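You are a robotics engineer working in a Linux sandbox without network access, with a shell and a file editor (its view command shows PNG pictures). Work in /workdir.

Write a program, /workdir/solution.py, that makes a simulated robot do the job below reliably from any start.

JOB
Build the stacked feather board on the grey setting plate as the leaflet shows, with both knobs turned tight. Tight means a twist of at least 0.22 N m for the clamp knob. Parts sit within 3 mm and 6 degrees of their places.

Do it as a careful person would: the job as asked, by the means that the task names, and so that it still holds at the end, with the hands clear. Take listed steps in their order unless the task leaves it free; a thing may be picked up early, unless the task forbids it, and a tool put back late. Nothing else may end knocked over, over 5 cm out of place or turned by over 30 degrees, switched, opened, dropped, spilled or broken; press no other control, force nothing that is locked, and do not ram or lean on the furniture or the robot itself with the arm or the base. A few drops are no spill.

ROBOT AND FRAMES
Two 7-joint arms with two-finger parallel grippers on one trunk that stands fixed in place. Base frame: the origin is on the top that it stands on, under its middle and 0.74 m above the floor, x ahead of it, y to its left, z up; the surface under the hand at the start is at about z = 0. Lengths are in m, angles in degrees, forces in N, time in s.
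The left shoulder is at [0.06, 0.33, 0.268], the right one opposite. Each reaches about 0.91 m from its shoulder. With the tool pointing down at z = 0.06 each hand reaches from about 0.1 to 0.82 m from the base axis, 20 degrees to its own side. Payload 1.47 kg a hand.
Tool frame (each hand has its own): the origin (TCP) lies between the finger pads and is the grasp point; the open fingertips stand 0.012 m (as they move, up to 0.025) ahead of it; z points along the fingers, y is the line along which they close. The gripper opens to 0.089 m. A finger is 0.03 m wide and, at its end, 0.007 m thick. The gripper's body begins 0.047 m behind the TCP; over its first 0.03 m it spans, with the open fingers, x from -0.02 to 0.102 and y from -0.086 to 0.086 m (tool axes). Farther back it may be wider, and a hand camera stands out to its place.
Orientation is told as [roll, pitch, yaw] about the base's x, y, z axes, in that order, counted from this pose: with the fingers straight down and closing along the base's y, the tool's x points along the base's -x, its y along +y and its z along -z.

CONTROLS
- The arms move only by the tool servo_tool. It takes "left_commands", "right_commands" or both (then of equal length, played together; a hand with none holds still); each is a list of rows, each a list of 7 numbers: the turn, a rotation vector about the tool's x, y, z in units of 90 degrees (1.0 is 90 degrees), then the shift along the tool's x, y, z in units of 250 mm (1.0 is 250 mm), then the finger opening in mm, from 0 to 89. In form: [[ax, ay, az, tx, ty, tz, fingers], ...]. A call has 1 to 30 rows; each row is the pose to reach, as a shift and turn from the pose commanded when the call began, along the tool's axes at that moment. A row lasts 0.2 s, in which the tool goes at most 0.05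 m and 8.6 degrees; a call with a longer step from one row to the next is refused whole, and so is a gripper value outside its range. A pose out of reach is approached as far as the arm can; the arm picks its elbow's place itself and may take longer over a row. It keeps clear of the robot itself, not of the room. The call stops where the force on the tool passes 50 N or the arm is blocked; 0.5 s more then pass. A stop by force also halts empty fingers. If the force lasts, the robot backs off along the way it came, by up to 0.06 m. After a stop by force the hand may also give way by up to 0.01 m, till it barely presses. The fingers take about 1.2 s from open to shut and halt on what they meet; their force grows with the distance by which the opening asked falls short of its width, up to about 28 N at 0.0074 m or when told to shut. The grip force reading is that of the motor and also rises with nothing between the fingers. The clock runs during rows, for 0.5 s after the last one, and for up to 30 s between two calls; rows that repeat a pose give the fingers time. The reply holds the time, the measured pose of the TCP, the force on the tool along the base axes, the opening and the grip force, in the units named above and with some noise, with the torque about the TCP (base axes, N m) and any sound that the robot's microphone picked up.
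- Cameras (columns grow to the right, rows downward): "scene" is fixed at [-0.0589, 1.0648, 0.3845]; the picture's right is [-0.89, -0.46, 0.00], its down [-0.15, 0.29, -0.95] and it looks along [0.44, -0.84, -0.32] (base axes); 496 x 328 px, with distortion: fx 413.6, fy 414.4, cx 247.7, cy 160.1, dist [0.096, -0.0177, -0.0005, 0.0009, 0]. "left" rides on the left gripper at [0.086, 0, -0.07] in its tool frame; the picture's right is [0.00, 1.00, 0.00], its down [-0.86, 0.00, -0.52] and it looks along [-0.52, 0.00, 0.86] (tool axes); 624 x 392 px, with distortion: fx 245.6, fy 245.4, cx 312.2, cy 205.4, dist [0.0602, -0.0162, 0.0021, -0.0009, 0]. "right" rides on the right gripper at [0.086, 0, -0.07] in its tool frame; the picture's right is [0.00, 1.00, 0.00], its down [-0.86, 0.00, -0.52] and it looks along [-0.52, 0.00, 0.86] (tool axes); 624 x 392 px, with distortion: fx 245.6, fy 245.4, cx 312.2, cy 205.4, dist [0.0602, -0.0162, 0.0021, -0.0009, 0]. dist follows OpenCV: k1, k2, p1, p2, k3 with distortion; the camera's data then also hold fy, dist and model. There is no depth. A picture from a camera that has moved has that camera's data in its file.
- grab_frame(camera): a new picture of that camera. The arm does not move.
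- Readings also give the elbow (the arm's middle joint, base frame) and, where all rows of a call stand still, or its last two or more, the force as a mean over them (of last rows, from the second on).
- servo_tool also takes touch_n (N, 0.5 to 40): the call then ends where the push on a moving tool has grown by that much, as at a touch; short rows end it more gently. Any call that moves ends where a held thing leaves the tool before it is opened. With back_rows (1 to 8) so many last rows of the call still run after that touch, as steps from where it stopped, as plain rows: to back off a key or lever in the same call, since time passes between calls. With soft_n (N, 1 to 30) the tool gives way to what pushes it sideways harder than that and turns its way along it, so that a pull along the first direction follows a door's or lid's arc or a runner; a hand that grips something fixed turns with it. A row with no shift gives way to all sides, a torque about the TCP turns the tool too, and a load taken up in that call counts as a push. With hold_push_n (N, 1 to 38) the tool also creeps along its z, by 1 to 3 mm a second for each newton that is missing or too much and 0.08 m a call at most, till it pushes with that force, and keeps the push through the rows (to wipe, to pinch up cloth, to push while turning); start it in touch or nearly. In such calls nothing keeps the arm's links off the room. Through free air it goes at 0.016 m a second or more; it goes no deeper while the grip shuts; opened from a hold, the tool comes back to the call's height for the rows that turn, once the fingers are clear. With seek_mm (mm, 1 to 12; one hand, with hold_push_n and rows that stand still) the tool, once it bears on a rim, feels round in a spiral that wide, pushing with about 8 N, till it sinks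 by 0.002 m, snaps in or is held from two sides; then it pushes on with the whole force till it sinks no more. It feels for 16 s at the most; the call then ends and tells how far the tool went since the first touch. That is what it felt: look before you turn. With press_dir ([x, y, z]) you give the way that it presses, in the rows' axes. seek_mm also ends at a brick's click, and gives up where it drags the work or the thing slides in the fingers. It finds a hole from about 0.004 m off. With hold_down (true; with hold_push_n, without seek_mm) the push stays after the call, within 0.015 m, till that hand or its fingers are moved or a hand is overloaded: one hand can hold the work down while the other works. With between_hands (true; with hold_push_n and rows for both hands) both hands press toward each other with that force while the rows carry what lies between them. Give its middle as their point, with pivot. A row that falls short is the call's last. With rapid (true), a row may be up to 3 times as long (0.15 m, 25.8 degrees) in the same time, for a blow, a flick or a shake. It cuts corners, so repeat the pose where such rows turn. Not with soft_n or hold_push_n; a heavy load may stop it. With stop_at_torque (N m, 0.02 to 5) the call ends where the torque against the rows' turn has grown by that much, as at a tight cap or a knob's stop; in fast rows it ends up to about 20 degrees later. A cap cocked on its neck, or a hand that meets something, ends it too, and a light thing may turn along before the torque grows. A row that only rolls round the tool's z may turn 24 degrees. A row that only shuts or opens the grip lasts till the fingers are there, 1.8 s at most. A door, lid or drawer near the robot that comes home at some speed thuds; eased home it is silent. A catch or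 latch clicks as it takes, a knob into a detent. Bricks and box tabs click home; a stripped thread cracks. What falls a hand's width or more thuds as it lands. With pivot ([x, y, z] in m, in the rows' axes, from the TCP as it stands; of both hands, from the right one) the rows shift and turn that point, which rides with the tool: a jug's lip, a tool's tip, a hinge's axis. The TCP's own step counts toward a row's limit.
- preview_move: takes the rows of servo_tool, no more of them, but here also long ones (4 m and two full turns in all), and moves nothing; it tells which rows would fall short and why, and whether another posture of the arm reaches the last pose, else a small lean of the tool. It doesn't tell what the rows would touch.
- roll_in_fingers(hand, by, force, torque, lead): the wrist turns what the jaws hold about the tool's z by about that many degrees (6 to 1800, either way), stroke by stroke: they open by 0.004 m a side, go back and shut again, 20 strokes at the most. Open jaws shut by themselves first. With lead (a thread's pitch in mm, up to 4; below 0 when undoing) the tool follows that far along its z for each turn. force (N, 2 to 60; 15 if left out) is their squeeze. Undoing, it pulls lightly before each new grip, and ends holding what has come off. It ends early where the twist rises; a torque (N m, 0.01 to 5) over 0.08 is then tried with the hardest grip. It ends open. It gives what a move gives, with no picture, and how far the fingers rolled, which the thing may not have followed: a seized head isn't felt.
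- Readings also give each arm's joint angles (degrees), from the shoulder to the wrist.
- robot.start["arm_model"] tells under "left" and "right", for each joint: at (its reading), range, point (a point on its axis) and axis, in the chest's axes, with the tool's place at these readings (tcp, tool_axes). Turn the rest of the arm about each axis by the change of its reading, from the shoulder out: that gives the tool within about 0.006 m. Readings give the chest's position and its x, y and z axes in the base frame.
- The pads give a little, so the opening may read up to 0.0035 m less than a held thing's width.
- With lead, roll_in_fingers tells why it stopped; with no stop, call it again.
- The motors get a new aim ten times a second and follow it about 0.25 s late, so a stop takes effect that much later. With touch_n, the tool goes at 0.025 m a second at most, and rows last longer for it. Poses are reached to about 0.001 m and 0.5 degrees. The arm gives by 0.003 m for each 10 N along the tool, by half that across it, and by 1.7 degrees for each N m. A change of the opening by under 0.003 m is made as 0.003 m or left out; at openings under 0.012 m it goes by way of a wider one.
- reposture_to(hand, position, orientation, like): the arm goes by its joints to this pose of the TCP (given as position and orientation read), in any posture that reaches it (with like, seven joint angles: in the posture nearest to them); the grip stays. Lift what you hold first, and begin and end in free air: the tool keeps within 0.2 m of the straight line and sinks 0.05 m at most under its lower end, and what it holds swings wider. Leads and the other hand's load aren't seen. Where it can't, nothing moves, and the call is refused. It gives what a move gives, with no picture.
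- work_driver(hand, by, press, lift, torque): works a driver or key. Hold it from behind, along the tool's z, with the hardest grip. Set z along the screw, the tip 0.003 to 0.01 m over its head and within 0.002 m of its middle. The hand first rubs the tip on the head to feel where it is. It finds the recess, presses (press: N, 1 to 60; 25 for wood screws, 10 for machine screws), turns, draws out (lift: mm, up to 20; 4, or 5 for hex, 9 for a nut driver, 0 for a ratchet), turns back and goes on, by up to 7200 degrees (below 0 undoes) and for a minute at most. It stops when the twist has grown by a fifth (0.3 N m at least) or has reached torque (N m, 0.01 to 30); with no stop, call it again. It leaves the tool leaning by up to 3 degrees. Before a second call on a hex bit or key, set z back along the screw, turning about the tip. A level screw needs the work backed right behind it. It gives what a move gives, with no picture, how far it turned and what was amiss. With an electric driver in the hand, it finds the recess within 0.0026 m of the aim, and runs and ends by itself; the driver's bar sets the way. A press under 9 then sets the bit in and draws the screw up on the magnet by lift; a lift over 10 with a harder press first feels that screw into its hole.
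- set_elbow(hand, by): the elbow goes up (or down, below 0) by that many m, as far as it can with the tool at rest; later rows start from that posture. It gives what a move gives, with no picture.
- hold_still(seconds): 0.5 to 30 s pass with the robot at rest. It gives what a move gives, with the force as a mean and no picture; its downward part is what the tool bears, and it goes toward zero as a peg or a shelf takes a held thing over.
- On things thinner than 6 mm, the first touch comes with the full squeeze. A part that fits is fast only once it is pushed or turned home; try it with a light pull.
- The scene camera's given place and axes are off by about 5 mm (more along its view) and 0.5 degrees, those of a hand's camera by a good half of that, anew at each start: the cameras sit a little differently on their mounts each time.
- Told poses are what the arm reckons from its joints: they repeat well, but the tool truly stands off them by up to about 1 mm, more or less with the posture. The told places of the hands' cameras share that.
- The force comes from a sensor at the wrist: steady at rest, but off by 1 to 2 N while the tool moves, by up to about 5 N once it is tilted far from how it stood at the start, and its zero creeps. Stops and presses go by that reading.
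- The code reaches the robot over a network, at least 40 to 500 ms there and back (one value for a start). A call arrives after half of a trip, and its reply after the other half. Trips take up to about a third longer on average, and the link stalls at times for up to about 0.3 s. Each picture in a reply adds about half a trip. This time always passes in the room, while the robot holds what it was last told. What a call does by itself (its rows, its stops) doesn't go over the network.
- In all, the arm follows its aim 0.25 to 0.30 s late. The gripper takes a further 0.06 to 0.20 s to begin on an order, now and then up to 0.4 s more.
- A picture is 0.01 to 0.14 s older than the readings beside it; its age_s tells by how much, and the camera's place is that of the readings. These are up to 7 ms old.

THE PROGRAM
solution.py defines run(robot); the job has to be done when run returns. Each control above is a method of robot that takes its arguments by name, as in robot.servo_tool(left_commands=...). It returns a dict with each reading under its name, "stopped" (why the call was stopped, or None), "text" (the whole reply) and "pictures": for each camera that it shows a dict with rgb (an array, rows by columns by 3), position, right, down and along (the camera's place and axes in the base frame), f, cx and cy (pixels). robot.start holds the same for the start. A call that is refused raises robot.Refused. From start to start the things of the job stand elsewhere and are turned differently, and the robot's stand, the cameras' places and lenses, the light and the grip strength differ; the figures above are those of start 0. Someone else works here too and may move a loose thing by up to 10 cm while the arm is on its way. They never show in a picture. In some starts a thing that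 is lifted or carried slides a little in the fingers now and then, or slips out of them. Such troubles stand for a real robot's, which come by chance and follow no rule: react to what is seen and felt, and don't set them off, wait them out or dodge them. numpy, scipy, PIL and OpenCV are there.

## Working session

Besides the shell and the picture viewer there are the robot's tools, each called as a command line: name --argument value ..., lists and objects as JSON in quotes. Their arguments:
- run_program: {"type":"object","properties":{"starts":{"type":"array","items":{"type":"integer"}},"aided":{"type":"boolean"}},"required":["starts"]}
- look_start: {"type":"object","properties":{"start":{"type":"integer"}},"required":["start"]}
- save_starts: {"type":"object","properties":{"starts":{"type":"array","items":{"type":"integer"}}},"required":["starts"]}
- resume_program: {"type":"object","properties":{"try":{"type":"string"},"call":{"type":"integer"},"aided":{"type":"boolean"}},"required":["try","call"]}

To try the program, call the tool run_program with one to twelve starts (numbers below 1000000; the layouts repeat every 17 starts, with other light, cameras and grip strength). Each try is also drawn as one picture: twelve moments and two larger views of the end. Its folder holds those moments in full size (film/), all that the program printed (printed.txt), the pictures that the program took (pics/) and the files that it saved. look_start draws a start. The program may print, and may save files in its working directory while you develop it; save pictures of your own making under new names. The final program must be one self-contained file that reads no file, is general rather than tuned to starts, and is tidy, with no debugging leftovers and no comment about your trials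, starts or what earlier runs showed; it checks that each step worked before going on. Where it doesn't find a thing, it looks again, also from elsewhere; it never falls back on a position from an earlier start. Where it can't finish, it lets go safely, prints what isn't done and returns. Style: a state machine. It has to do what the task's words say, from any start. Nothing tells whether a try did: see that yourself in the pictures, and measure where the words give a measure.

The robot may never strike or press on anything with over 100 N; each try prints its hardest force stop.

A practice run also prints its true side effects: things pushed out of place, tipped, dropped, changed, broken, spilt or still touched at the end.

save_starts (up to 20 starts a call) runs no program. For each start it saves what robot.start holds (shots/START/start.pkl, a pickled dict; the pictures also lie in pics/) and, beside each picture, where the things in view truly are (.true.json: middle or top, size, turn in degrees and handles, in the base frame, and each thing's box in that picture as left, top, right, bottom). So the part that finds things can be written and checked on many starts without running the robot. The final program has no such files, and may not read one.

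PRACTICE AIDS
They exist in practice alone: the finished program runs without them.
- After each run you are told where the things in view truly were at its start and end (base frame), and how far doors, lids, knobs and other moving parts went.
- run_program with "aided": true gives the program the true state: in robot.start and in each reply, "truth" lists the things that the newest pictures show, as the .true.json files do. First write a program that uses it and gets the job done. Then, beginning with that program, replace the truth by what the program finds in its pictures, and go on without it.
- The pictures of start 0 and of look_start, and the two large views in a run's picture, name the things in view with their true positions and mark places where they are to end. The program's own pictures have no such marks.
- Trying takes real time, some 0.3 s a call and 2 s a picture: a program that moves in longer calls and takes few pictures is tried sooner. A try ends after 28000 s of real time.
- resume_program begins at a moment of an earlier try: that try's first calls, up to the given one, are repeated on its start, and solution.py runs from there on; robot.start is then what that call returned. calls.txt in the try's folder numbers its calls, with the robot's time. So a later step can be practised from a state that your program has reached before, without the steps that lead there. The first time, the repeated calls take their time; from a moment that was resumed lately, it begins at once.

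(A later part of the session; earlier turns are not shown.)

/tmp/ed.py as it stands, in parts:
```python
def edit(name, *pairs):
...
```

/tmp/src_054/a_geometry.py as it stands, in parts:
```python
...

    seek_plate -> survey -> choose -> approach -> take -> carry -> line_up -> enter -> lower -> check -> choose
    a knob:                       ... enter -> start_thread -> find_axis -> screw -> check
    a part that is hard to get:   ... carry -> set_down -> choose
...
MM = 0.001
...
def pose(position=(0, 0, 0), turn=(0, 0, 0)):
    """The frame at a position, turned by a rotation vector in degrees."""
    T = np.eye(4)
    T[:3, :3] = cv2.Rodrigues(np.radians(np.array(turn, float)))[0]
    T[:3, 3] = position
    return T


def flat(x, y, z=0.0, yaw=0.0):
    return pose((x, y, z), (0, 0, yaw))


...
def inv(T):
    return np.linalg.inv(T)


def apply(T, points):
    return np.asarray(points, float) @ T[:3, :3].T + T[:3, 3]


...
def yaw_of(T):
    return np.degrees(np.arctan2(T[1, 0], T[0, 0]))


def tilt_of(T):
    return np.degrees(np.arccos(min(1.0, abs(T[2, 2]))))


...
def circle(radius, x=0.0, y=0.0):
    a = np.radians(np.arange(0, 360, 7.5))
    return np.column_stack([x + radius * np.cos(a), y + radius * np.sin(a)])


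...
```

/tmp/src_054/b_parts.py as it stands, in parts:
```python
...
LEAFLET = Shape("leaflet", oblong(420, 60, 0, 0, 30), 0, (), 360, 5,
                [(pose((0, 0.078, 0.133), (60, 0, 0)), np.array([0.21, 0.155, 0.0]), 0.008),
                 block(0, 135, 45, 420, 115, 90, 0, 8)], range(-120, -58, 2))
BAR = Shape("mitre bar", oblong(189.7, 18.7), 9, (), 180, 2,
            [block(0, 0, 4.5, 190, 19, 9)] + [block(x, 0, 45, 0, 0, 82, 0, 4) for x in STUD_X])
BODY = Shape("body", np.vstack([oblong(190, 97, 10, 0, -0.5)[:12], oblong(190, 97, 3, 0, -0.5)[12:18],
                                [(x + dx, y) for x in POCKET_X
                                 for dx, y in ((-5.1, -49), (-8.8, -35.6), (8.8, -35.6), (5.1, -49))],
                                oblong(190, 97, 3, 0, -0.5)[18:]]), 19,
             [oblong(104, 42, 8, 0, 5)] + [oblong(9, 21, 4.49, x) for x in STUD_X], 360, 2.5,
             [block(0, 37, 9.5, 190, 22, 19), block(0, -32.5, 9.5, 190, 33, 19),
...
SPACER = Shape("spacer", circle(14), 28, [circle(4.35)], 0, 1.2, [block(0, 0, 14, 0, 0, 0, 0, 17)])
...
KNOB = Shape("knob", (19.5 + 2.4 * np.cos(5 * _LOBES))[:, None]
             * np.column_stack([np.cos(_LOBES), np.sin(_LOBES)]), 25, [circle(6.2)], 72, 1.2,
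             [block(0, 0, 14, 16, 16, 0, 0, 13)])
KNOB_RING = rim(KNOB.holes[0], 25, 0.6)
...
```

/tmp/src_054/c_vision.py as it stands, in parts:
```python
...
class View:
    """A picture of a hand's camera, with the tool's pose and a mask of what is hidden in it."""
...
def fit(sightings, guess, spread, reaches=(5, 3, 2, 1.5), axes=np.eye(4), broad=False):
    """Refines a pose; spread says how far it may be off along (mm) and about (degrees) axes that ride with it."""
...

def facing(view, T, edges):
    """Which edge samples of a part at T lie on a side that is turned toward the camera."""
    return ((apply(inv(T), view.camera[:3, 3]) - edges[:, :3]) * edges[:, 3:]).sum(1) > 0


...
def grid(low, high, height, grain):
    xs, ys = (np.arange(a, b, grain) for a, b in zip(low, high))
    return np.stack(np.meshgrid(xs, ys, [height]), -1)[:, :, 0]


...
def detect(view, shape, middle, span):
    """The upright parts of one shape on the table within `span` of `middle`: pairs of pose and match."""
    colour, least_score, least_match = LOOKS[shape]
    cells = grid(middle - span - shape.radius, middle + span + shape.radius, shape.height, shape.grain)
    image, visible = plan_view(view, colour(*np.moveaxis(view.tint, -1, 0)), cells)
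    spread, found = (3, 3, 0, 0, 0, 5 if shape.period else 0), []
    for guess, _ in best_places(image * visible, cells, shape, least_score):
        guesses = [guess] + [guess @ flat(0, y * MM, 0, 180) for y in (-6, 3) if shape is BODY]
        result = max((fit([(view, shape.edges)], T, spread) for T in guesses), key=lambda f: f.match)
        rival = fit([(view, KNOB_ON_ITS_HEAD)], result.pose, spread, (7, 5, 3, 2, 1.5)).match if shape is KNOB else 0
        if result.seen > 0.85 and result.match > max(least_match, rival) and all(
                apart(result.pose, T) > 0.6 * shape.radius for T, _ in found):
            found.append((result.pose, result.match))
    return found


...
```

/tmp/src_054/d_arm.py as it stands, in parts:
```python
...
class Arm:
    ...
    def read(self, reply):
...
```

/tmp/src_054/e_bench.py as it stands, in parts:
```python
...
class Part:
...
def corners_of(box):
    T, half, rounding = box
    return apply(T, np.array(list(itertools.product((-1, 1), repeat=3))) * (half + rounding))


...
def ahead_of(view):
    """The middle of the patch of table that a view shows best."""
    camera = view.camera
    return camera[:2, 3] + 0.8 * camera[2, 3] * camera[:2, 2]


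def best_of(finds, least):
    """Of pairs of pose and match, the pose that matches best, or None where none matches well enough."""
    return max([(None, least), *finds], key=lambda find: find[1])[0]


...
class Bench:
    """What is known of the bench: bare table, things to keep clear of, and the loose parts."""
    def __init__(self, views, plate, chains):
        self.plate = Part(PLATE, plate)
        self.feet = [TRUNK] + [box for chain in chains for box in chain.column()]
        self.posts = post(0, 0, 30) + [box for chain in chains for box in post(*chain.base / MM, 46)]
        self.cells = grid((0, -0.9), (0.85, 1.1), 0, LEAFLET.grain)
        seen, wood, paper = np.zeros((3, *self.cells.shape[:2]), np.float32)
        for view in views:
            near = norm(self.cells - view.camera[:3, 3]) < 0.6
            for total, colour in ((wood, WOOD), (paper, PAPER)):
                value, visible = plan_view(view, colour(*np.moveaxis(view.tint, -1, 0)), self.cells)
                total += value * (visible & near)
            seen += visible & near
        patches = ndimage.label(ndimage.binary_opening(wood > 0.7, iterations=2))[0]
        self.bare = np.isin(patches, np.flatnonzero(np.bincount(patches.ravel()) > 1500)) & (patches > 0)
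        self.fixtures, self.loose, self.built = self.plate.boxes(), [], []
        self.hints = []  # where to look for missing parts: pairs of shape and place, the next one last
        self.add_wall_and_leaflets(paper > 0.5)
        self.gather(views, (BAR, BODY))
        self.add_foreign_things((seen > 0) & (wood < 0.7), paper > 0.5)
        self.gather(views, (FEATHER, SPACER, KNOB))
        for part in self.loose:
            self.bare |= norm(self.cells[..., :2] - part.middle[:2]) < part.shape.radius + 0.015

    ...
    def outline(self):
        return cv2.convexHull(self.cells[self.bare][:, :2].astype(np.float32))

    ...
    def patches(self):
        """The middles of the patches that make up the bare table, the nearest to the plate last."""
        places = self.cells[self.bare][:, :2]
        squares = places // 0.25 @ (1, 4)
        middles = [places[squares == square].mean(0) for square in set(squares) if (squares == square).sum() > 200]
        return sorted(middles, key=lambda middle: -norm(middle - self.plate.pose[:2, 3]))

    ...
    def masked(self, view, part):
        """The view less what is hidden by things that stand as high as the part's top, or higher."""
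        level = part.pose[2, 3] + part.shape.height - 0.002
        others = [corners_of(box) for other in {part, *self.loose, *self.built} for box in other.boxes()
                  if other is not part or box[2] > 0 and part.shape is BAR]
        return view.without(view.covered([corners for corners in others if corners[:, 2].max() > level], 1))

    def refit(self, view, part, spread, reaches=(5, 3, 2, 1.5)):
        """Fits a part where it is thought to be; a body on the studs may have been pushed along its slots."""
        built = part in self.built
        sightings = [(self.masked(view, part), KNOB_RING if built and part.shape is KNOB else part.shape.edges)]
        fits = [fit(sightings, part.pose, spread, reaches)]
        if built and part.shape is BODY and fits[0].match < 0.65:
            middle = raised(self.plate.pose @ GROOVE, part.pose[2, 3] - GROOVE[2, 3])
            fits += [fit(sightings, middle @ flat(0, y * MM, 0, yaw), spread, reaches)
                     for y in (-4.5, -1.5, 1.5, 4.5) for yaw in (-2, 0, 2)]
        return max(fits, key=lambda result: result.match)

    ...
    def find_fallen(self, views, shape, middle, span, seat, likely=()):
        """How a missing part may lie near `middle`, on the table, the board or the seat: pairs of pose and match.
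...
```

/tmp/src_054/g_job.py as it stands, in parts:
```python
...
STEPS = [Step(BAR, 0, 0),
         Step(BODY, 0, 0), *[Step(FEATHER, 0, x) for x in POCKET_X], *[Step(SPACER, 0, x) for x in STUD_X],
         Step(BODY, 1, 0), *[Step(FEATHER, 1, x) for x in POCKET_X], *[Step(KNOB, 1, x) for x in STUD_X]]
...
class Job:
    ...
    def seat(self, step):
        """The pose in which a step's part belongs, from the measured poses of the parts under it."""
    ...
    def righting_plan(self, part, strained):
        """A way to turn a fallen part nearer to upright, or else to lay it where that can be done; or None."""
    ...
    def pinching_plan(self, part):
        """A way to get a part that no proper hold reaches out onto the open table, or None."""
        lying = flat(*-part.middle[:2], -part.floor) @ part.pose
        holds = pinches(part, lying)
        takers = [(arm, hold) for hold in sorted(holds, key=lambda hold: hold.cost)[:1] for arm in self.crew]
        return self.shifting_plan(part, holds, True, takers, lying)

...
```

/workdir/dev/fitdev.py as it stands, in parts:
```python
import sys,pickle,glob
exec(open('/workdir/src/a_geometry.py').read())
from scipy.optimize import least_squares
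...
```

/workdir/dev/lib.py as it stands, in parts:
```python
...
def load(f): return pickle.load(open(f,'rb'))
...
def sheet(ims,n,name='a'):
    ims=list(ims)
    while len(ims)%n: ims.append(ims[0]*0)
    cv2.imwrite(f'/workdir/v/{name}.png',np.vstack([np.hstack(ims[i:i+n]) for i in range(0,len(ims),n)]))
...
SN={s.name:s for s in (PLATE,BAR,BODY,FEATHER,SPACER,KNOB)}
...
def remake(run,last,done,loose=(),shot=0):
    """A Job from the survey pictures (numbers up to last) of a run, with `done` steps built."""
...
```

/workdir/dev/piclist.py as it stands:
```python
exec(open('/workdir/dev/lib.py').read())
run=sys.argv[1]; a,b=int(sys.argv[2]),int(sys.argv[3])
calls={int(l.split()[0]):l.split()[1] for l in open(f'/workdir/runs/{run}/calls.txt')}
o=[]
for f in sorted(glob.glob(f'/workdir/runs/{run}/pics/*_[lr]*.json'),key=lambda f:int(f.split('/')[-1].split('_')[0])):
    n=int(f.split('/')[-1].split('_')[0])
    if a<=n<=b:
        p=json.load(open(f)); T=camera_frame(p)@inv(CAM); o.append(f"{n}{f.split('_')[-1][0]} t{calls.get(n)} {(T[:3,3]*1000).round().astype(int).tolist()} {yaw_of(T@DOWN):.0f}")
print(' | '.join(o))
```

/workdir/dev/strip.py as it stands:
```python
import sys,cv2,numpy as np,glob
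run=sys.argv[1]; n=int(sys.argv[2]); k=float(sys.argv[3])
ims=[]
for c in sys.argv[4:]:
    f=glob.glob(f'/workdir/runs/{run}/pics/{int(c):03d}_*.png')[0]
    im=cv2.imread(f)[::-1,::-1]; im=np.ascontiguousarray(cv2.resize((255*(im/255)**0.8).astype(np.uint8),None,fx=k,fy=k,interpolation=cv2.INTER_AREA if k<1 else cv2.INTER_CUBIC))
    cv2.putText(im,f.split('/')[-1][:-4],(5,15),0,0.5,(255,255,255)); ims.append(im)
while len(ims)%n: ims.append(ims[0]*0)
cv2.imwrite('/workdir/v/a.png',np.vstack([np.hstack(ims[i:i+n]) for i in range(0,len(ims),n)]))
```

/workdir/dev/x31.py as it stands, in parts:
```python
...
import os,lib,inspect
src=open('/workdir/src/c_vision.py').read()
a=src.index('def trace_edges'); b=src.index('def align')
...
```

```bash
cd /workdir; cat > /tmp/e1.py <<'E'
exec(open('/workdir/dev/ed.py').read())
edit('c_vision.py','''def facing(view, T, edges):''','''def along_length(shape, T):
    """The poses from which a part thought to be at T is fitted: a bar's long edges match anywhere along them."""
    return [T] + [T @ flat(x * MM, 0) for x in range(-40, 41, 5) if x and shape is BAR]


def facing(view, T, edges):''',
'''        guesses = [guess] + [guess @ flat(0, y * MM, 0, 180) for y in (-6, 3) if shape is BODY]
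''','''        guesses = along_length(shape, guess) + [guess @ flat(0, y * MM, 0, 180) for y in (-6, 3) if shape is BODY]
''')
edit('e_bench.py','''        fits = [fit(sightings, part.pose, spread, reaches)]
''','''        fits = [fit(sightings, T, spread, reaches) for T in along_length(part.shape, part.pose)]
''')
edit('a_geometry.py','''    seek_plate -> survey -> choose -> approach -> take -> carry -> line_up -> enter -> lower -> check -> choose
    a knob:                       ... enter''','''    the beginning:                raise_elbows -> seek_plate -> survey -> choose
    each part:                    choose -> approach -> take -> carry -> line_up -> enter -> lower -> check -> choose
    a knob:                       ... enter''')
E
python /tmp/e1.py; cat > dev/y4.py <<'E'
exec(open('/workdir/dev/lib.py').read())
L=load('/tmp/barviews.pkl')
def mk(w): return View(dict(rgb=w['rgb'],f=w['focal'][0],fy=w['focal'][1],cx=w['centre'][0],cy=w['centre'][1],dist=w['dist']),w['tool'],w['mount'],w['gap'])
res=collections.defaultdict(list); t0=time.time(); n=0
for w in L:
    if w['tag'] not in ('approach','close','check','down') or 'held' not in w or tilt_of(w['held'])>10: continue
    v=mk(w); T0=w['held']
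    b=Bench.__new__(Bench); b.loose=[Part(SN[n],P) for n,P in w['loose'] if n!='mitre bar']; b.built=[]
    args=((3,3,0,0,0,4),(7,5,3,2,1.5)) if w['tag'] in('approach','down') else ((2,2,0,0,0,2),)
    base=fit([(b.masked(v,Part(BAR,T0)),BAR.edges)],T0,*args)
    if base.match<0.5: continue
    for dx in (0,-14,17):
        r=b.refit(v,Part(BAR,T0@flat(dx*MM,0)),*args); n+=1
        off=(inv(base.pose)@r.pose)[0,3]/MM
        res[w['tag'],dx].append(off)
        if abs(off)>1: print(w['run'],w['tag'],w['call'],dx,'off %.1f'%off,'%.2f %.2f'%r[1:],'base %.2f %.2f'%base[1:])
print((time.time()-t0)/n)
for k,R in res.items(): print(k,len(R),np.percentile(np.abs(R),[50,90,99,100]))
E
OMP_NUM_THREADS=1 timeout 570 python dev/y4.py
```

```text
025_start2 close 32 17 off -1.4 0.82 0.87 base 0.79 0.99
025_start3 approach 39 17 off -1.7 0.91 0.99 base 0.91 0.99
026_start0 close 43 17 off -1.9 0.74 0.85 base 0.68 0.98
026_start2 close 48 17 off -1.2 0.83 0.90 base 0.81 1.00
026_start4 close 42 17 off -2.3 0.76 0.89 base 0.69 0.98
026_start9 close 35 17 off -2.5 0.73 0.86 base 0.67 0.98
027_start11 close 42 17 off 2.7 0.75 0.78 base 0.67 0.93
027_start12 check 147 -14 off 1.5 0.93 0.94 base 0.94 0.93
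027_start12 check 147 17 off 1.4 0.91 0.93 base 0.94 0.93
027_start13 close 85 0 off 1.2 0.71 1.00 base 0.70 0.98
027_start13 close 85 -14 off 1.2 0.75 0.89 base 0.70 0.98
027_start13 close 85 17 off 1.2 0.61 0.95 base 0.70 0.98
027_start14 close 47 17 off -1.8 0.83 0.85 base 0.78 0.98
027_start16 close 66 17 off 2.0 0.58 0.83 base 0.69 0.97
027_start5 close 33 17 off -1.5 0.76 0.88 base 0.70 0.98
027_start8 close 43 17 off -1.3 0.76 0.86 base 0.70 0.99
033_start13 close 71 0 off 1.1 0.69 1.00 base 0.70 0.97
033_start13 close 71 -14 off 1.2 0.74 0.88 base 0.70 0.97
033_start13 close 71 17 off 1.1 0.59 0.90 base 0.70 0.97
033_start17 close 45 17 off -2.1 0.75 0.85 base 0.70 0.99
034_start0 close 45 17 off -2.5 0.76 0.86 base 0.69 0.98
034_start12 check 77 17 off 1.0 0.90 0.90 base 0.93 0.90
034_start15 close 45 17 off -2.3 0.75 0.86 base 0.71 0.99
034_start4 close 44 17 off -2.1 0.75 0.88 base 0.69 0.98
034_start5 close 35 17 off 1.1 0.77 0.87 base 0.71 0.98
035_start31 close 49 -14 off 1.3 0.57 0.91 base 0.63 0.99
035_start31 close 49 17 off -2.0 0.72 0.88 base 0.63 0.99
035_start32 close 45 17 off -8.0 0.74 0.80 base 0.68 0.98
035_start34 close 46 17 off -1.2 0.83 0.85 base 0.80 0.98
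035_start37 close 45 17 off -1.7 0.73 0.89 base 0.67 0.98
035_start8 close 45 17 off -1.0 0.77 0.86 base 0.72 0.99
036_start40 close 78 17 off -1.3 0.72 0.94 base 0.78 0.98
036_start41 close 45 17 off -3.0 0.78 0.89 base 0.74 0.98
036_start42 close 45 17 off -2.2 0.75 0.84 base 0.70 1.00
036_start44 close 37 -14 off -3.4 0.76 0.89 base 0.72 0.98
036_start45 close 44 17 off -2.1 0.82 0.88 base 0.79 0.98
036_start47 close 71 17 off -3.8 0.51 0.80 base 0.63 0.97
036_start49 close 45 17 off -8.0 0.80 0.89 base 0.76 0.99
037_start47 approach 44 17 off -1.2 0.91 1.00 base 0.95 1.00
037_start47 close 48 17 off -2.4 0.76 0.88 base 0.71 0.98
037_start50 close 47 17 off -3.3 0.57 0.89 base 0.69 0.98
037_start51 close 45 17 off -2.0 0.83 0.92 base 0.82 0.99
037_start52 close 49 -14 off 11.0 0.71 0.89 base 0.69 0.99
037_start53 close 35 17 off -2.2 0.73 0.83 base 0.65 0.92
037_start57 close 70 17 off 1.8 0.61 0.75 base 0.72 0.97
037_start57 close 121 17 off -2.4 0.78 0.86 base 0.70 0.96
037_start58 close 44 -14 off -1.4 0.60 0.94 base 0.69 0.95
037_start58 close 44 17 off -1.4 0.75 0.85 base 0.69 0.95
037_start58 check 66 0 off -1.6 0.97 1.00 base 0.97 0.99
037_start58 check 66 -14 off -1.6 0.94 1.00 base 0.97 0.99
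037_start58 check 66 17 off -1.5 0.93 1.00 base 0.97 0.99
037_start59 close 45 17 off -1.3 0.76 0.88 base 0.71 0.97
037_start60 close 37 17 off -2.6 0.75 0.84 base 0.70 0.98
040_start61 close 101 17 off -3.2 0.76 0.92 base 0.72 0.98
040_start69 close 70 0 off 35.0 0.52 0.95 base 0.67 0.93
040_start69 close 70 -14 off 26.0 0.71 0.86 base 0.67 0.93
040_start69 close 70 17 off 57.0 0.26 0.93 base 0.67 0.93
040_start75 close 44 17 off 1.4 0.85 0.85 base 0.82 0.97
040_start78 close 37 -14 off 1.3 0.50 0.91 base 0.63 0.96
040_start78 close 37 17 off -2.4 0.71 0.81 base 0.63 0.96
040_start80 close 71 -14 off -2.7 0.84 0.90 base 0.79 0.98
040_start80 check 86 17 off 1.6 0.91 0.99 base 0.93 1.00
040_start82 close 49 17 off -1.4 0.74 0.84 base 0.65 0.98
0.16605053418948326
('approach', 0) 102 [0.    0.    0.016 0.021]
('approach', -14) 102 [0.016 0.053 0.272 0.35 ]
('approach', 17) 102 [0.083 0.315 1.199 1.722]
('close', 0) 101 [ 0.     0.     1.204 35.003]
('close', -14) 101 [ 0.008  0.284 10.999 26.003]
('close', 17) 101 [ 0.076  2.453  8.    57.002]
('check', 0) 87 [0.    0.    0.217 1.55 ]
('check', -14) 87 [0.021 0.114 1.48  1.626]
('check', 17) 87 [0.018 0.137 1.545 1.618]
('down', 0) 7 [0. 0. 0. 0.]
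('down', -14) 7 [0.021 0.066 0.09  0.093]
('down', 17) 7 [0.008 0.085 0.181 0.192]
```

```bash
cd /workdir; cp /tmp/src_054/c_vision.py /tmp/src_054/e_bench.py src/; cat > /tmp/e1.py <<'E'
exec(open('/workdir/dev/ed.py').read())
edit('c_vision.py','''def facing(view, T, edges):''','''def slid(view, shape, T):
    """A better guess at a bar's pose: its long edges match anywhere along them, so it is tried all along."""
    if shape is not BAR:
        return T
    fits = {x: fit([(view, BAR.edges)], T @ flat(x * MM, 0), (3, 3, 0, 0, 0, 4), (7, 5, 3, 2, 1.5))
            for x in range(-40, 41, 5)}
    best = max(fits, key=lambda x: fits[x].seen * (2 * fits[x].match - 1) + 0.03 * (x == 0))
    return fits[best].pose if best else T


def facing(view, T, edges):''',
'''        guesses = [guess] + [guess @ flat(0, y * MM, 0, 180) for y in (-6, 3) if shape is BODY]
''','''        guesses = [slid(view, shape, guess)] + [guess @ flat(0, y * MM, 0, 180) for y in (-6, 3) if shape is BODY]
''')
edit('e_bench.py','''        built = part in self.built
        sightings = [(self.masked(view, part), KNOB_RING if built and part.shape is KNOB else part.shape.edges)]
        fits = [fit(sightings, part.pose, spread, reaches)]
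''','''        built, view = part in self.built, self.masked(view, part)
        sightings = [(view, KNOB_RING if built and part.shape is KNOB else part.shape.edges)]
        fits = [fit(sightings, slid(view, part.shape, part.pose), spread, reaches)]
''')
E
python /tmp/e1.py; OMP_NUM_THREADS=1 timeout 570 python dev/y4.py > /tmp/y4.txt & 
cd /workdir; cat > dev/y1.py <<'E'
exec(open('/workdir/dev/lib.py').read())
j,view=remake('054_start114',49,0)
b=j.bench
bar=[p for p in b.loose if p.shape is BAR][0]
print(bar.pose[:3,3],yaw_of(bar.pose))
nums=sorted({int(f.split('/')[-1].split('_')[0]) for f in glob.glob(f'/workdir/runs/054_start114/pics/*.png')}-{0})
for n in nums:
    if n>107: break
    v=view(n); t=time.time()
    d=detect(v,BAR,ahead_of(v),0.3)
    for T,m in d: print(n,T[:2,3]/MM,round(yaw_of(T),1),round(m,2),'%.1fs'%(time.time()-t))
for n,g in ((103,40),(107,40),(159,89),(163,40),(167,40)):
    bar.pose=flat(0.391,0.249,0,93.2)
    r=b.refit(view(n,g),bar,(3,3,0,0,0,4),(7,5,3,2,1.5)); print(n,r.pose[:2,3]/MM,'%.2f %.2f'%r[1:])
b.loose.remove(bar); b.built.append(bar); bar.pose=j.seat(STEPS[0])
r=b.refit(view(184,25),bar,(2,2,0,0,0,2)); print(184,(inv(bar.pose)@r.pose)[:3,3]/MM,'%.2f %.2f'%r[1:])
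E
OMP_NUM_THREADS=1 python dev/y1.py; wait; cat /tmp/y4.txt
```

```text
left cal 0.99
right cal 0.94
[0.392 0.235 0.   ] 93.1727061083552
5 [391.745 234.571] 93.2 0.98 0.5s
12 [391.729 234.773] 93.3 0.97 0.4s
19 [391.568 234.531] 93.3 0.96 0.4s
22 [391.798 234.506] 93.1 0.97 0.4s
24 [391.857 234.259] 93.1 0.97 0.4s
26 [392.102 234.853] 93.3 0.95 0.4s
41 [392.164 236.943] 93.5 0.96 0.4s
43 [392.283 236.965] 93.3 0.96 0.4s
46 [392.629 236.741] 93.3 0.97 0.4s
49 [392.668 237.319] 93.4 0.93 0.8s
49 [221.214 255.885] 90.2 0.81 0.8s
68 [391.634 234.874] 93.1 0.97 0.4s
98 [392.245 234.244] 93.1 0.96 0.4s
103 [391.729 234.432] 93.2 1.0 0.4s
107 [391.903 234.78 ] 93.3 0.92 0.4s
103 [391.727 234.421] 0.96 1.00
107 [391.893 234.777] 0.71 0.96
159 [392.075 234.904] 0.93 1.00
163 [392.091 234.273] 0.93 1.00
167 [391.909 234.025] 0.69 0.89
184 [-23.282  -0.749   0.   ] 0.93 0.99
025_start3 approach 39 17 off 2.3 0.92 0.98 base 0.91 0.99
026_start0 close 43 17 off -1.6 0.75 0.86 base 0.68 0.98
026_start4 close 42 17 off -2.3 0.76 0.89 base 0.69 0.98
026_start9 close 35 17 off -2.5 0.73 0.85 base 0.67 0.98
027_start10 close 35 17 off 3.6 0.74 0.85 base 0.69 0.92
027_start13 close 85 -14 off 1.2 0.75 0.89 base 0.70 0.98
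027_start13 close 85 17 off 1.2 0.61 0.95 base 0.70 0.98
027_start14 close 47 17 off -1.6 0.83 0.85 base 0.78 0.98
027_start5 close 33 17 off -1.3 0.76 0.89 base 0.70 0.98
027_start8 close 43 17 off -1.1 0.76 0.87 base 0.70 0.99
033_start13 close 71 -14 off 1.2 0.74 0.88 base 0.70 0.97
033_start13 close 71 17 off 1.1 0.59 0.90 base 0.70 0.97
033_start9 close 37 17 off -7.4 0.74 0.86 base 0.68 0.98
034_start0 close 45 17 off -2.4 0.76 0.87 base 0.69 0.98
034_start11 close 44 17 off -1.9 0.73 0.77 base 0.65 0.91
034_start15 close 45 17 off -5.4 0.75 0.85 base 0.71 0.99
034_start4 close 44 17 off -2.0 0.75 0.88 base 0.69 0.98
035_start27 close 37 -14 off 1.7 0.82 0.88 base 0.80 0.99
035_start32 close 45 17 off -1.4 0.74 0.82 base 0.68 0.98
036_start40 close 78 17 off -1.3 0.72 0.93 base 0.78 0.98
036_start41 close 45 17 off 3.7 0.79 0.88 base 0.74 0.98
036_start44 close 37 -14 off -1.1 0.75 0.88 base 0.72 0.98
036_start45 close 44 17 off -2.0 0.82 0.87 base 0.79 0.98
037_start47 approach 44 17 off -1.1 0.91 1.00 base 0.95 1.00
037_start47 close 48 17 off -2.3 0.76 0.88 base 0.71 0.98
037_start50 close 47 -14 off -3.3 0.77 0.86 base 0.69 0.98
037_start51 close 45 17 off -1.8 0.83 0.91 base 0.82 0.99
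037_start57 close 121 17 off -2.3 0.78 0.86 base 0.70 0.96
037_start58 close 44 17 off -1.4 0.75 0.85 base 0.69 0.95
037_start59 close 45 17 off -1.0 0.76 0.88 base 0.71 0.97
037_start60 close 37 17 off -2.5 0.75 0.84 base 0.70 0.98
040_start61 close 101 17 off -3.2 0.76 0.92 base 0.72 0.98
040_start69 close 70 -14 off 26.0 0.71 0.86 base 0.67 0.93
040_start77 close 38 17 off -2.9 0.75 0.87 base 0.69 0.99
040_start78 close 37 17 off -2.3 0.71 0.81 base 0.63 0.96
040_start82 close 49 17 off -1.2 0.73 0.84 base 0.65 0.98
0.19562610819952522
('approach', 0) 102 [0. 0. 0. 0.]
('approach', -14) 102 [0.005 0.085 0.128 0.23 ]
('approach', 17) 102 [0.068 0.216 1.113 2.323]
('close', 0) 101 [0.    0.    0.    0.003]
('close', -14) 101 [ 0.001  0.078  3.257 26.003]
('close', 17) 101 [0.027 2.292 5.431 7.443]
('check', 0) 87 [0. 0. 0. 0.]
('check', -14) 87 [0.007 0.031 0.064 0.073]
('check', 17) 87 [0.004 0.072 0.253 0.971]
('down', 0) 7 [0. 0. 0. 0.]
('down', -14) 7 [0.047 0.086 0.121 0.125]
('down', 17) 7 [0.004 0.063 0.139 0.147]
```

```bash
cd /workdir; cat > /tmp/e1.py <<'E'
exec(open('/workdir/dev/ed.py').read())
edit('e_bench.py','''grid((0, -0.9), (0.85, 1.1), 0, LEAFLET.grain)''','''grid((-0.16, -0.9), (0.85, 1.1), 0, LEAFLET.grain)''')
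E
python /tmp/e1.py; python dev/piclist.py runs/054_start113 0 60 | head -30; python dev/piclist.py runs/054_start113 300 345;  cat runs/054_start113/printed.txt | head; cat > dev/y5.py <<'E'
exec(open('/workdir/dev/lib.py').read())
ims=[]
for run,last in (('054_start113',49),('054_start114',49),('054_start108',49),('054_start110',49)):
    j,view=remake(run,last,0); b=j.bench
    k=600
    im=np.full((int(1.05*k),int(1.7*k),3),255,np.uint8)
    px=lambda P: np.stack([(0.9-P[...,1])*k,(0.85-P[...,0])*k],-1).round().astype(np.int32)
    for q in px(b.cells[b.bare]): cv2.circle(im,tuple(map(int,q)),2,(190,220,235),-1)
    for boxes,col in ((b.fixtures+b.feet,(0,0,255)),([x for p in b.loose for x in p.boxes()],(0,120,0))):
        for box in boxes: cv2.polylines(im,[cv2.convexHull(px(corners_of(box)))],True,col,1)
    cv2.polylines(im,[px(b.outline[:,0])],True,(255,0,0),1)
    for P in b.patches(): cv2.circle(im,tuple(map(int,px(np.array(P)))),5,(255,0,255),2)
    print(run,b.cells[b.bare][:,0].min()); ims.append(im)
sheet(ims,2)
E
OMP_NUM_THREADS=1 python dev/y5.py
```

```text
line_up: the body has slid in the fingers
carry: the right arm was stopped (stopped (right hand): the held thing left the tool; the commanded pose is now the measured one)
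No spacer is to be found.
Not done: spacer, body, feather, feather, feather, feather, feather, knob, knob
left cal 0.98
right cal 0.99
054_start113 -0.059999999999999915
left cal 0.99
right cal 0.94
054_start114 -0.13499999999999998
left cal 0.96
right cal 0.97
054_start108 -0.12499999999999997
left cal 0.98
right cal 0.98
054_start110 -0.059999999999999915Traceback (most recent call last):
  File "/workdir/dev/piclist.py", line 3, in <module>
    calls={int(l.split()[0]):l.split()[1] for l in open(f'/workdir/runs/{run}/calls.txt')}
                                                   ~~~~^^^^^^^^^^^^^^^^^^^^^^^^^^^^^^^^^^
FileNotFoundError: [Errno 2] No such file or directory: '/workdir/runs/runs/054_start113/calls.txt'
Traceback (most recent call last):
  File "/workdir/dev/piclist.py", line 3, in <module>
    calls={int(l.split()[0]):l.split()[1] for l in open(f'/workdir/runs/{run}/calls.txt')}
                                                   ~~~~^^^^^^^^^^^^^^^^^^^^^^^^^^^^^^^^^^
FileNotFoundError: [Errno 2] No such file or directory: '/workdir/runs/runs/054_start113/calls.txt'
```

View /workdir/v/a.png

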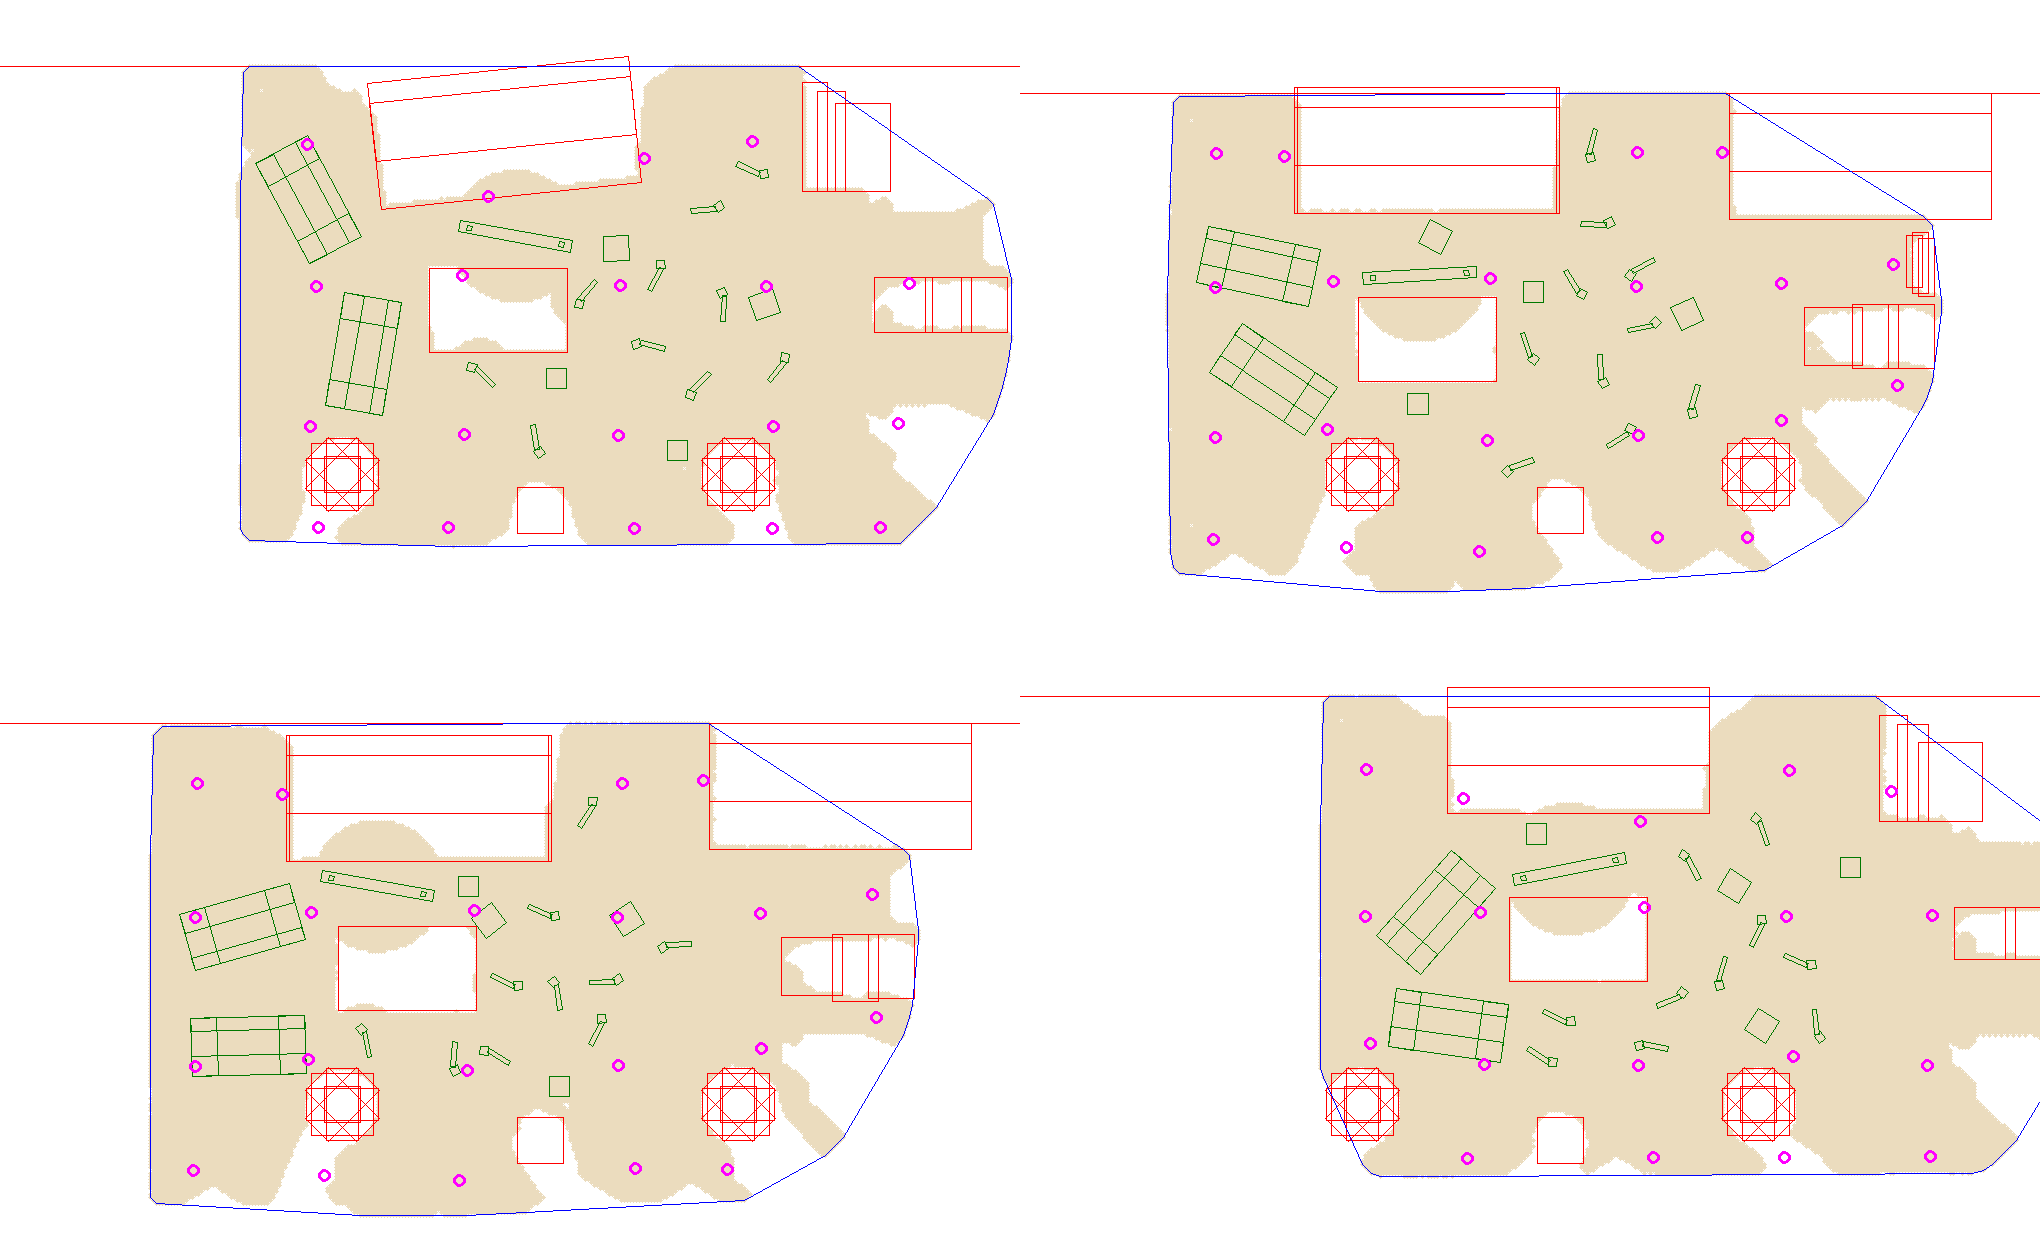

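```bash
cd /workdir; sed -i 's|squares = places // 0.25 @ (1, 4)|squares = places // 0.25 @ (1, 5)|' src/e_bench.py; python dev/piclist.py 054_start113 295 345; python dev/strip.py 054_start113 3 1.0 323 325 327 329 331 333 2>&1 | tail -3
```

```text
306r t535.8 [385, 70, 171] -90 | 310r t547.6 [93, -215, 171] 120 | 315r t561.1 [92, -215, 65] 120 | 323r t579.9 [90, -174, 185] 137 | 326r t593.0 [90, -174, 200] 139 | 329r t596.7 [89, -174, 201] -101 | 333r t608.4 [89, -174, 200] 19 | 335r t612.0 [390, 130, 201] 114 | 337r t615.6 [390, 131, 201] -126 | 339r t625.7 [390, 131, 201] -6 | 342r t632.7 [522, 85, 201] 102 | 344r t642.7 [522, 85, 201] -138
    f=glob.glob(f'/workdir/runs/{run}/pics/{int(c):03d}_*.png')[0]
      ~~~~~~~~~~~~~~~~~~~~~~~~~~~~~~~~~~~~~~~~~~~~~~~~~~~~~~~~~^^^
IndexError: list index out of range
```

```bash
cd /workdir; cat src/f_plan.py
```

```text
# ------------------------------------------------------------------ ways to hold the parts

HOVER = 0.17


class Hold:
    """The fingertips at x, y, z (mm) of a part, the tool leaning about the line along which they close.

    z is the height of the tips' lower corners; `by_corner` puts these over x, y, not the tips' middles.
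    `frame` is the tool's pose on the part, `landing` its pose over the place where the part is put down.
    In a hold that is not `exact` the part may turn as the jaws shut, and prove narrower than `width`."""

    def __init__(self, x, y, z, yaw, width, lean, cost=0.0, by_corner=False, spare=16):
        tip = flat(x * MM, y * MM, z * MM, yaw) @ DOWN @ pose(turn=(0, lean, 0))
        corner = tip[:3, 0] * -0.015 * np.sign(lean)
        self.frame = pose(-corner * (by_corner, by_corner, 1)) @ tip @ pose((0, 0, -tip_reach(width)))
        self.width, self.opening, self.cost = width, width + spare, cost + abs(lean) / 10
        self.landing, self.exact = self.frame, True

    def turned(self, yaw):
        """The same hold from another side of a part that looks alike from there."""
        hold = copy.copy(self)
        hold.frame = flat(0, 0, 0, yaw) @ self.frame
        return hold

    def clears(self, boxes):
        """Whether the open fingers come down past the part's own bulk."""
        return all(Solids(boxes).gap(carried(raised(self.frame, height), hand_balls(self.opening))) > 0.003
                   for height in (0, 0.006, 0.012))


def knob_holds(leans):
    """Each jaw lies on one lobe, which puts the knob's axis midway between them."""
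    return [Hold(0, 0, 9, yaw, 41, lean) for yaw in range(0, 360, 36) for lean in leans]


def rail_holds(xs, leans):
    return [Hold(x, y, 5.5, yaw, width, lean, cost + abs(x) / 20) for y, width, cost in ((-32.5, 33, 0), (37, 22, 0.3))
            for yaw in (0, 180) for x in xs for lean in leans]


def feather_holds(leans):
    """By the tail, by the head, from end to end, and aslant over the tail, which swings into line as the jaws shut."""
    return [hold for turn, lean in itertools.product((0, 180), leans) for hold in (
        Hold(-12.25, -23.2, 2.5, 60 + turn, 7.8, lean), Hold(0, 12.4, 2.5, 75 + turn, 15.7, lean, 1, by_corner=True),
        Hold(-7, -12.1, 2.5, 150 + turn, 58.5, lean, 3, by_corner=abs(lean) > 20, spare=10),
        *[Hold(-13.3, -25, 2.5, 60 + turn + skew, 7.8, lean, 5, spare=34) for skew in (35, -35)])
        if hold.clears(FEATHER.bulk)]


LEANS = (0, 15, -15, 28, -28, 40, -40, 50, -50)
FITTING_HOLDS = {  # holds in which a part can be fitted
    BAR: [Hold(-25, 0, 4, 0, 19, 0), Hold(25, 0, 4, 180, 19, 0)],
    BODY: rail_holds((0, -15, 15), (0,)),
    FEATHER: [Hold(-12.25, -23.2, 2, 240, 7.8, 0), Hold(-13.25, -24.9, 2, 240, 7.8, -12, 2)],
    SPACER: [Hold(0, 0, 10, yaw, 28, 0) for yaw in range(0, 360, 30)],
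    KNOB: knob_holds((0,)),
}
SHIFTING_HOLDS = {  # holds in which a part can be put elsewhere on the table
    BAR: [Hold(side * 25, 0, 2, 90 + side * 90, 19, lean) for side in (1, -1) for lean in (0, 12)] + [
        Hold(x, 0, 60, yaw, 8, lean, 4) for x in STUD_X for yaw in (90, 270) for lean in LEANS[:7]],
    BODY: rail_holds((0, -25, 25), LEANS[:5]),
    FEATHER: feather_holds(LEANS),
    SPACER: [Hold(0, 0, 6, yaw, 28, lean) for yaw in range(0, 360, 30) for lean in LEANS],
    KNOB: knob_holds(LEANS),
}


# Where a fallen part can be gripped: a point (mm) and a direction in its own frame, its width there, how steep
# that direction may lie, and through how many degrees the part may be left to topple when it is put down.
Grip = collections.namedtuple("Grip", "point across width slope topple", defaults=(0.45, 0))
GRIPS = {
    BAR: [Grip((0, 0, 4.5), UP, 9), Grip((0, 0, 4.5), (0, 1, 0), 19),
          *[Grip((x, 0, 36), (1, 0, 0), 8) for x in STUD_X]],
    BODY: [Grip((0, 37, 9.5), (0, 1, 0), 22), Grip((0, -32.5, 9.5), (0, 1, 0), 33)],
    FEATHER: [Grip((0, 6, 8), UP, 16, topple=67), Grip((-13, -24.5, 8), UP, 16, topple=67),
              Grip((-12.25, -23.2, 8), (0.866, -0.5, 0), 7.8), Grip((-7, -12.1, 8), (0.5, 0.866, 0), 58.5, 0.1)],
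    SPACER: [Grip((0, 0, 14), UP, 28), Grip((-9, 0, 14), UP, 28),
             *[Grip((0, 0, 14), flat(0, 0, 0, yaw)[:3, 0], 28, 0.14) for yaw in range(0, 180, 15)]],
    KNOB: [Grip(apply(flat(0, 0, 0, yaw), (6.8, 0, 18)), flat(0, 0, 0, yaw)[:3, 1], 41, 0.3)
           for yaw in range(0, 360, 72)],
}
# How the fingers take a grip: their depth below it, offset along it and spare opening (mm), and the cost of that.
BITES = ((12, 0, 16, 0), (2, 0, 10, 8), (2, 9, 10, 10), (2, -9, 10, 10))
MOST_TILT = 52


def upright(shape, T):
    return (abs(T[2, 2]) if shape is SPACER else T[2, 2]) > 0.99


def fallen_holds(part):
    """For each rest into which one swing of the hand brings a fallen part: its pose there, and the holds.

    The hand swings about the line along which the jaws close, so that neither finger gets under the part."""
    skin, holds = SKINS[part.shape][:, :3], []
    floor = part.floor / MM
    sides = range(0, 360, KNOB.period) if part.shape is KNOB and part.pose[2, 2] < -0.95 else [0]
    for grip, turn, lean, (depth, aside, spare, cost) in itertools.product(
            GRIPS[part.shape], (90, -90), (*LEANS, 58), BITES):
        (x, y, z), axis = apply(part.pose, np.array(grip.point) * MM) / MM, part.pose[:3, :3] @ grip.across
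        if abs(axis[2]) < grip.slope:
            tips, yaw = max(floor + 2, z - depth), np.degrees(np.arctan2(axis[1], axis[0])) + turn
            hold = Hold(x - aside * axis[1], y + aside * axis[0], tips, yaw, grip.width, lean, cost,
                        by_corner=z - tips < 10, spare=spare)
            if hold.clears(part.boxes()):
                hold.frame = inv(part.pose) @ hold.frame
                holds.append((grip, hold))
    for rest in RESTS[part.shape]:
        lying, fitting = swing(rest, -UP), []
        lying[2, 3] = -apply(lying, skin)[:, 2].min()
        for grip, hold in holds:
            tool, hold = lying @ hold.frame, copy.copy(hold)
            back = turn_of(swing(tool[:3, 2], -UP))
            short = max(0, norm(back) - MOST_TILT)
            if short <= grip.topple and abs(tool[2, 1]) < 0.45:
                released = pose(turn=back * short / (short + MOST_TILT)) @ lying
                released = raised(released, -apply(released, skin)[:, 2].min())
                balls = carried(released @ hold.frame, hand_balls(hold.width))
                fall = max(0, (1.25 * balls[:, 3] - balls[:, 2]).max())
                hold.landing = raised(released, fall) @ hold.frame
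                hold.cost += (tilt_of(hold.landing) + 2 * short) / 10 + fall / 0.005 + abs(tool[2, 1]) * 10
                fitting += [hold.turned(side) for side in sides]
        if fitting:
            yield lying, fitting


def pinches(part, lying):
    """Holds near the top of a part, across whatever the jaws meet there, to put it down as it now lies."""
    skin, holds = SKINS[part.shape], []
    points, normals = apply(part.pose, skin[:, :3]) / MM, skin[:, 3:] @ part.pose[:3, :3].T
    for depth, yaw, aside in itertools.product((5, 9, 13), range(0, 360, 15), (0, 9, -9)):
        z = max(points[:, 2].max() - depth, part.floor / MM + 2)
        above = points[:, 2] > z
        axes = flat(*points[above].mean(0), yaw) @ flat(aside, 0)
        along, across, _ = apply(inv(axes), points).T
        met = above & (np.abs(along) < 15)
        ends = np.array([across[met].min(initial=99), across[met].max(initial=-99)])
        if 5 < ends[1] - ends[0] < 64:
            square = min((side * normals[met & (np.abs(across - end) < 1.5)] @ axes[:3, 1]).max()
                         for side, end in zip((-1, 1), ends))
            cost = np.ptp(ends) / 8 + (13 - depth) / 2 + abs(aside) / 3 + 20 * (1 - square)
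            for lean in LEANS[:7]:
                hold = Hold(*apply(axes, (0, ends.mean(), 0))[:2], z, yaw, round(np.ptp(ends)), lean, cost, True, 12)
                hold.frame, hold.exact = inv(part.pose) @ hold.frame, False
                hold.landing = lying @ hold.frame
                holds.append(hold)
    return holds


def load_balls(shape, in_hand):
    """A held part as balls in the tool's frame."""
    corners = np.array(list(itertools.product((-1, 0, 1), (-1, 1), (-1, 1))))
    return np.vstack([np.column_stack([apply(in_hand @ T, corners * half), np.full(len(corners), rounding + 0.008)])
                      for T, half, rounding in shape.bulk])


# ------------------------------------------------------------------ planning moves

# A way down to a goal: the pose and joint angles above it, the least gap on the way, and whether
# the arm has to fold up, swing its elbow or turn its wrist so far that it may fall short.
Reach = collections.namedtuple("Reach", "goal hover joints gap strained")


class Planner:
    """Finds postures and routes for one arm among given boxes."""

    def __init__(self, chain, boxes):
        self.chain, self.room, self.room_and_foot = chain, Solids(boxes), Solids(boxes + chain.column(22))

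    def hand_gap(self, T, balls):
        balls = carried(T, balls)
        above_table = (balls[:, 2] - balls[:, 3])[balls[:, 3] > 0.01].min()
        return min(self.room_and_foot.gap(balls), above_table)

    def links_clear(self, joints):
        return self.chain.allows(joints) and self.room.gap(self.chain.balls(joints)[1]) > 0.005

    def stance(self, goal, above=()):
        """Joint angles at the last of the poses `above`, from which the tool can go through them to the goal.

        Also tells whether that strains the arm."""
        for swing in (0, 15, -15, 30, -30, 45, -45):
            joints = low = self.chain.posture(goal, swing)
            for T in above:
                joints = self.chain.follow(joints, T) if self.links_clear(joints) else None
            if self.links_clear(joints):
                return joints, low[3] > 175 or abs(swing) > 15 or abs(joints[2]) > 60 or abs(joints[4]) > 80
        return None, True

    def reach(self, goal, opening, least=0.003):
        """A straight way down to the goal with the fingers at this opening, or None."""
        height = max(HOVER - goal[2, 3], 0.06)
        gap = min(self.hand_gap(raised(goal, share * height), hand_balls(opening))
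                  for share in (0, 0.05, 0.1, 0.2, 0.35, 0.5, 0.75, 1))
        above = [raised(goal, share * height) for share in (0.25, 0.5, 0.75, 1)]
        joints, strained = self.stance(goal, above) if gap > least else (None, True)
        return None if joints is None else Reach(goal, above[-1], joints, gap, strained)

    def route(self, start, end, balls, detours):
        """The joint angles to stop at on a clear way from start to end with at least so many detours, or None.

        On the longest way the hand stays drawn in while the elbow and the wrist come round bit by bit."""
        def drawn_in(joints, swing):
            T = self.chain.forward(joints)[0]
            out = T[:2, 3] - self.chain.base
            bearing = np.clip(np.arctan2(out[1], out[0]), -1.1, 1.1)
            place = self.chain.base + 0.34 * np.array([np.cos(bearing), np.sin(bearing)])
            return self.chain.follow(joints, flat(*place, 0.27, yaw_of(T @ DOWN)) @ DOWN, swing)

        def gap(joints):
            T, links = self.chain.balls(joints)
            return min(self.hand_gap(T, balls), self.room.gap(links))

        least = min(0.02, gap(start), gap(end)) - 0.004
        for via in ([], [(start + end) / 2], [start], [end], [start, end], np.linspace(start, end, 5)):
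            stops = [start, *[drawn_in(joints, 0 if len(via) < 3 else None) for joints in via], end]
            if len(via) >= detours and all(map(self.chain.allows, stops[1:-1])) and all(
                    gap(joints) > least for a, b in zip(stops, stops[1:]) for joints in np.linspace(a, b, 20)):
                return [stop for a, b in zip(stops, stops[1:])
                        for stop in np.linspace(a, b, 2 + int(abs(a[0] - b[0]) / 75))[1:]]
        return None
```

```bash
cd /workdir; python dev/strip.py 054_start113 2 1.4 323 326 329 333; cat > dev/y6.py <<'E'
exec(open('/workdir/dev/lib.py').read())
j,view=remake('054_start113',49,8,[]); b=j.bench
vs=[view(n) for n in (326,329,333)]
place=np.array([0.09,-0.174])
f=b.find_fallen(vs,SPACER,place,0.18,j.seat(STEPS[8]))
for T,m in f: print(apply(T,(0,0,.014))/MM,T[:3,2],round(m,2))
T=best_of(f,0.35)
if T is not None:
    p=Part(SPACER,T,True); b.loose.append(p); t=time.time()
    for strained in (False,True):
        pl=j.righting_plan(p,strained); print(strained,pl and (pl.arm.hand,pl.pick.joints.round(),pl.pick.gap,tilt_of(pl.pick.goal)),time.time()-t)
    pl=j.pinching_plan(p); print(pl and (pl.arm.hand,pl.pick.joints.round()))
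E
OMP_NUM_THREADS=1 python dev/y6.py
```

```text
left cal 0.98
right cal 0.99
   fallen [0.76]
[-16.863 -97.036  13.866] [-0.786  0.618  0.   ] 0.76
False ('right', array([ 108.,  -45.,   -0.,  163.,    0.,   61., -124.]), np.float64(0.0046299409431660825), np.float64(0.0)) 0.7295863628387451
True ('right', array([155., -77., -44., 167., 134., -47.,   6.]), np.float64(0.01607624980420091), np.float64(40.00000000000001)) 1.2554771900177002
('right', array([ 108.,  -45.,   -0.,  163.,   -0.,   61., -117.]))
```

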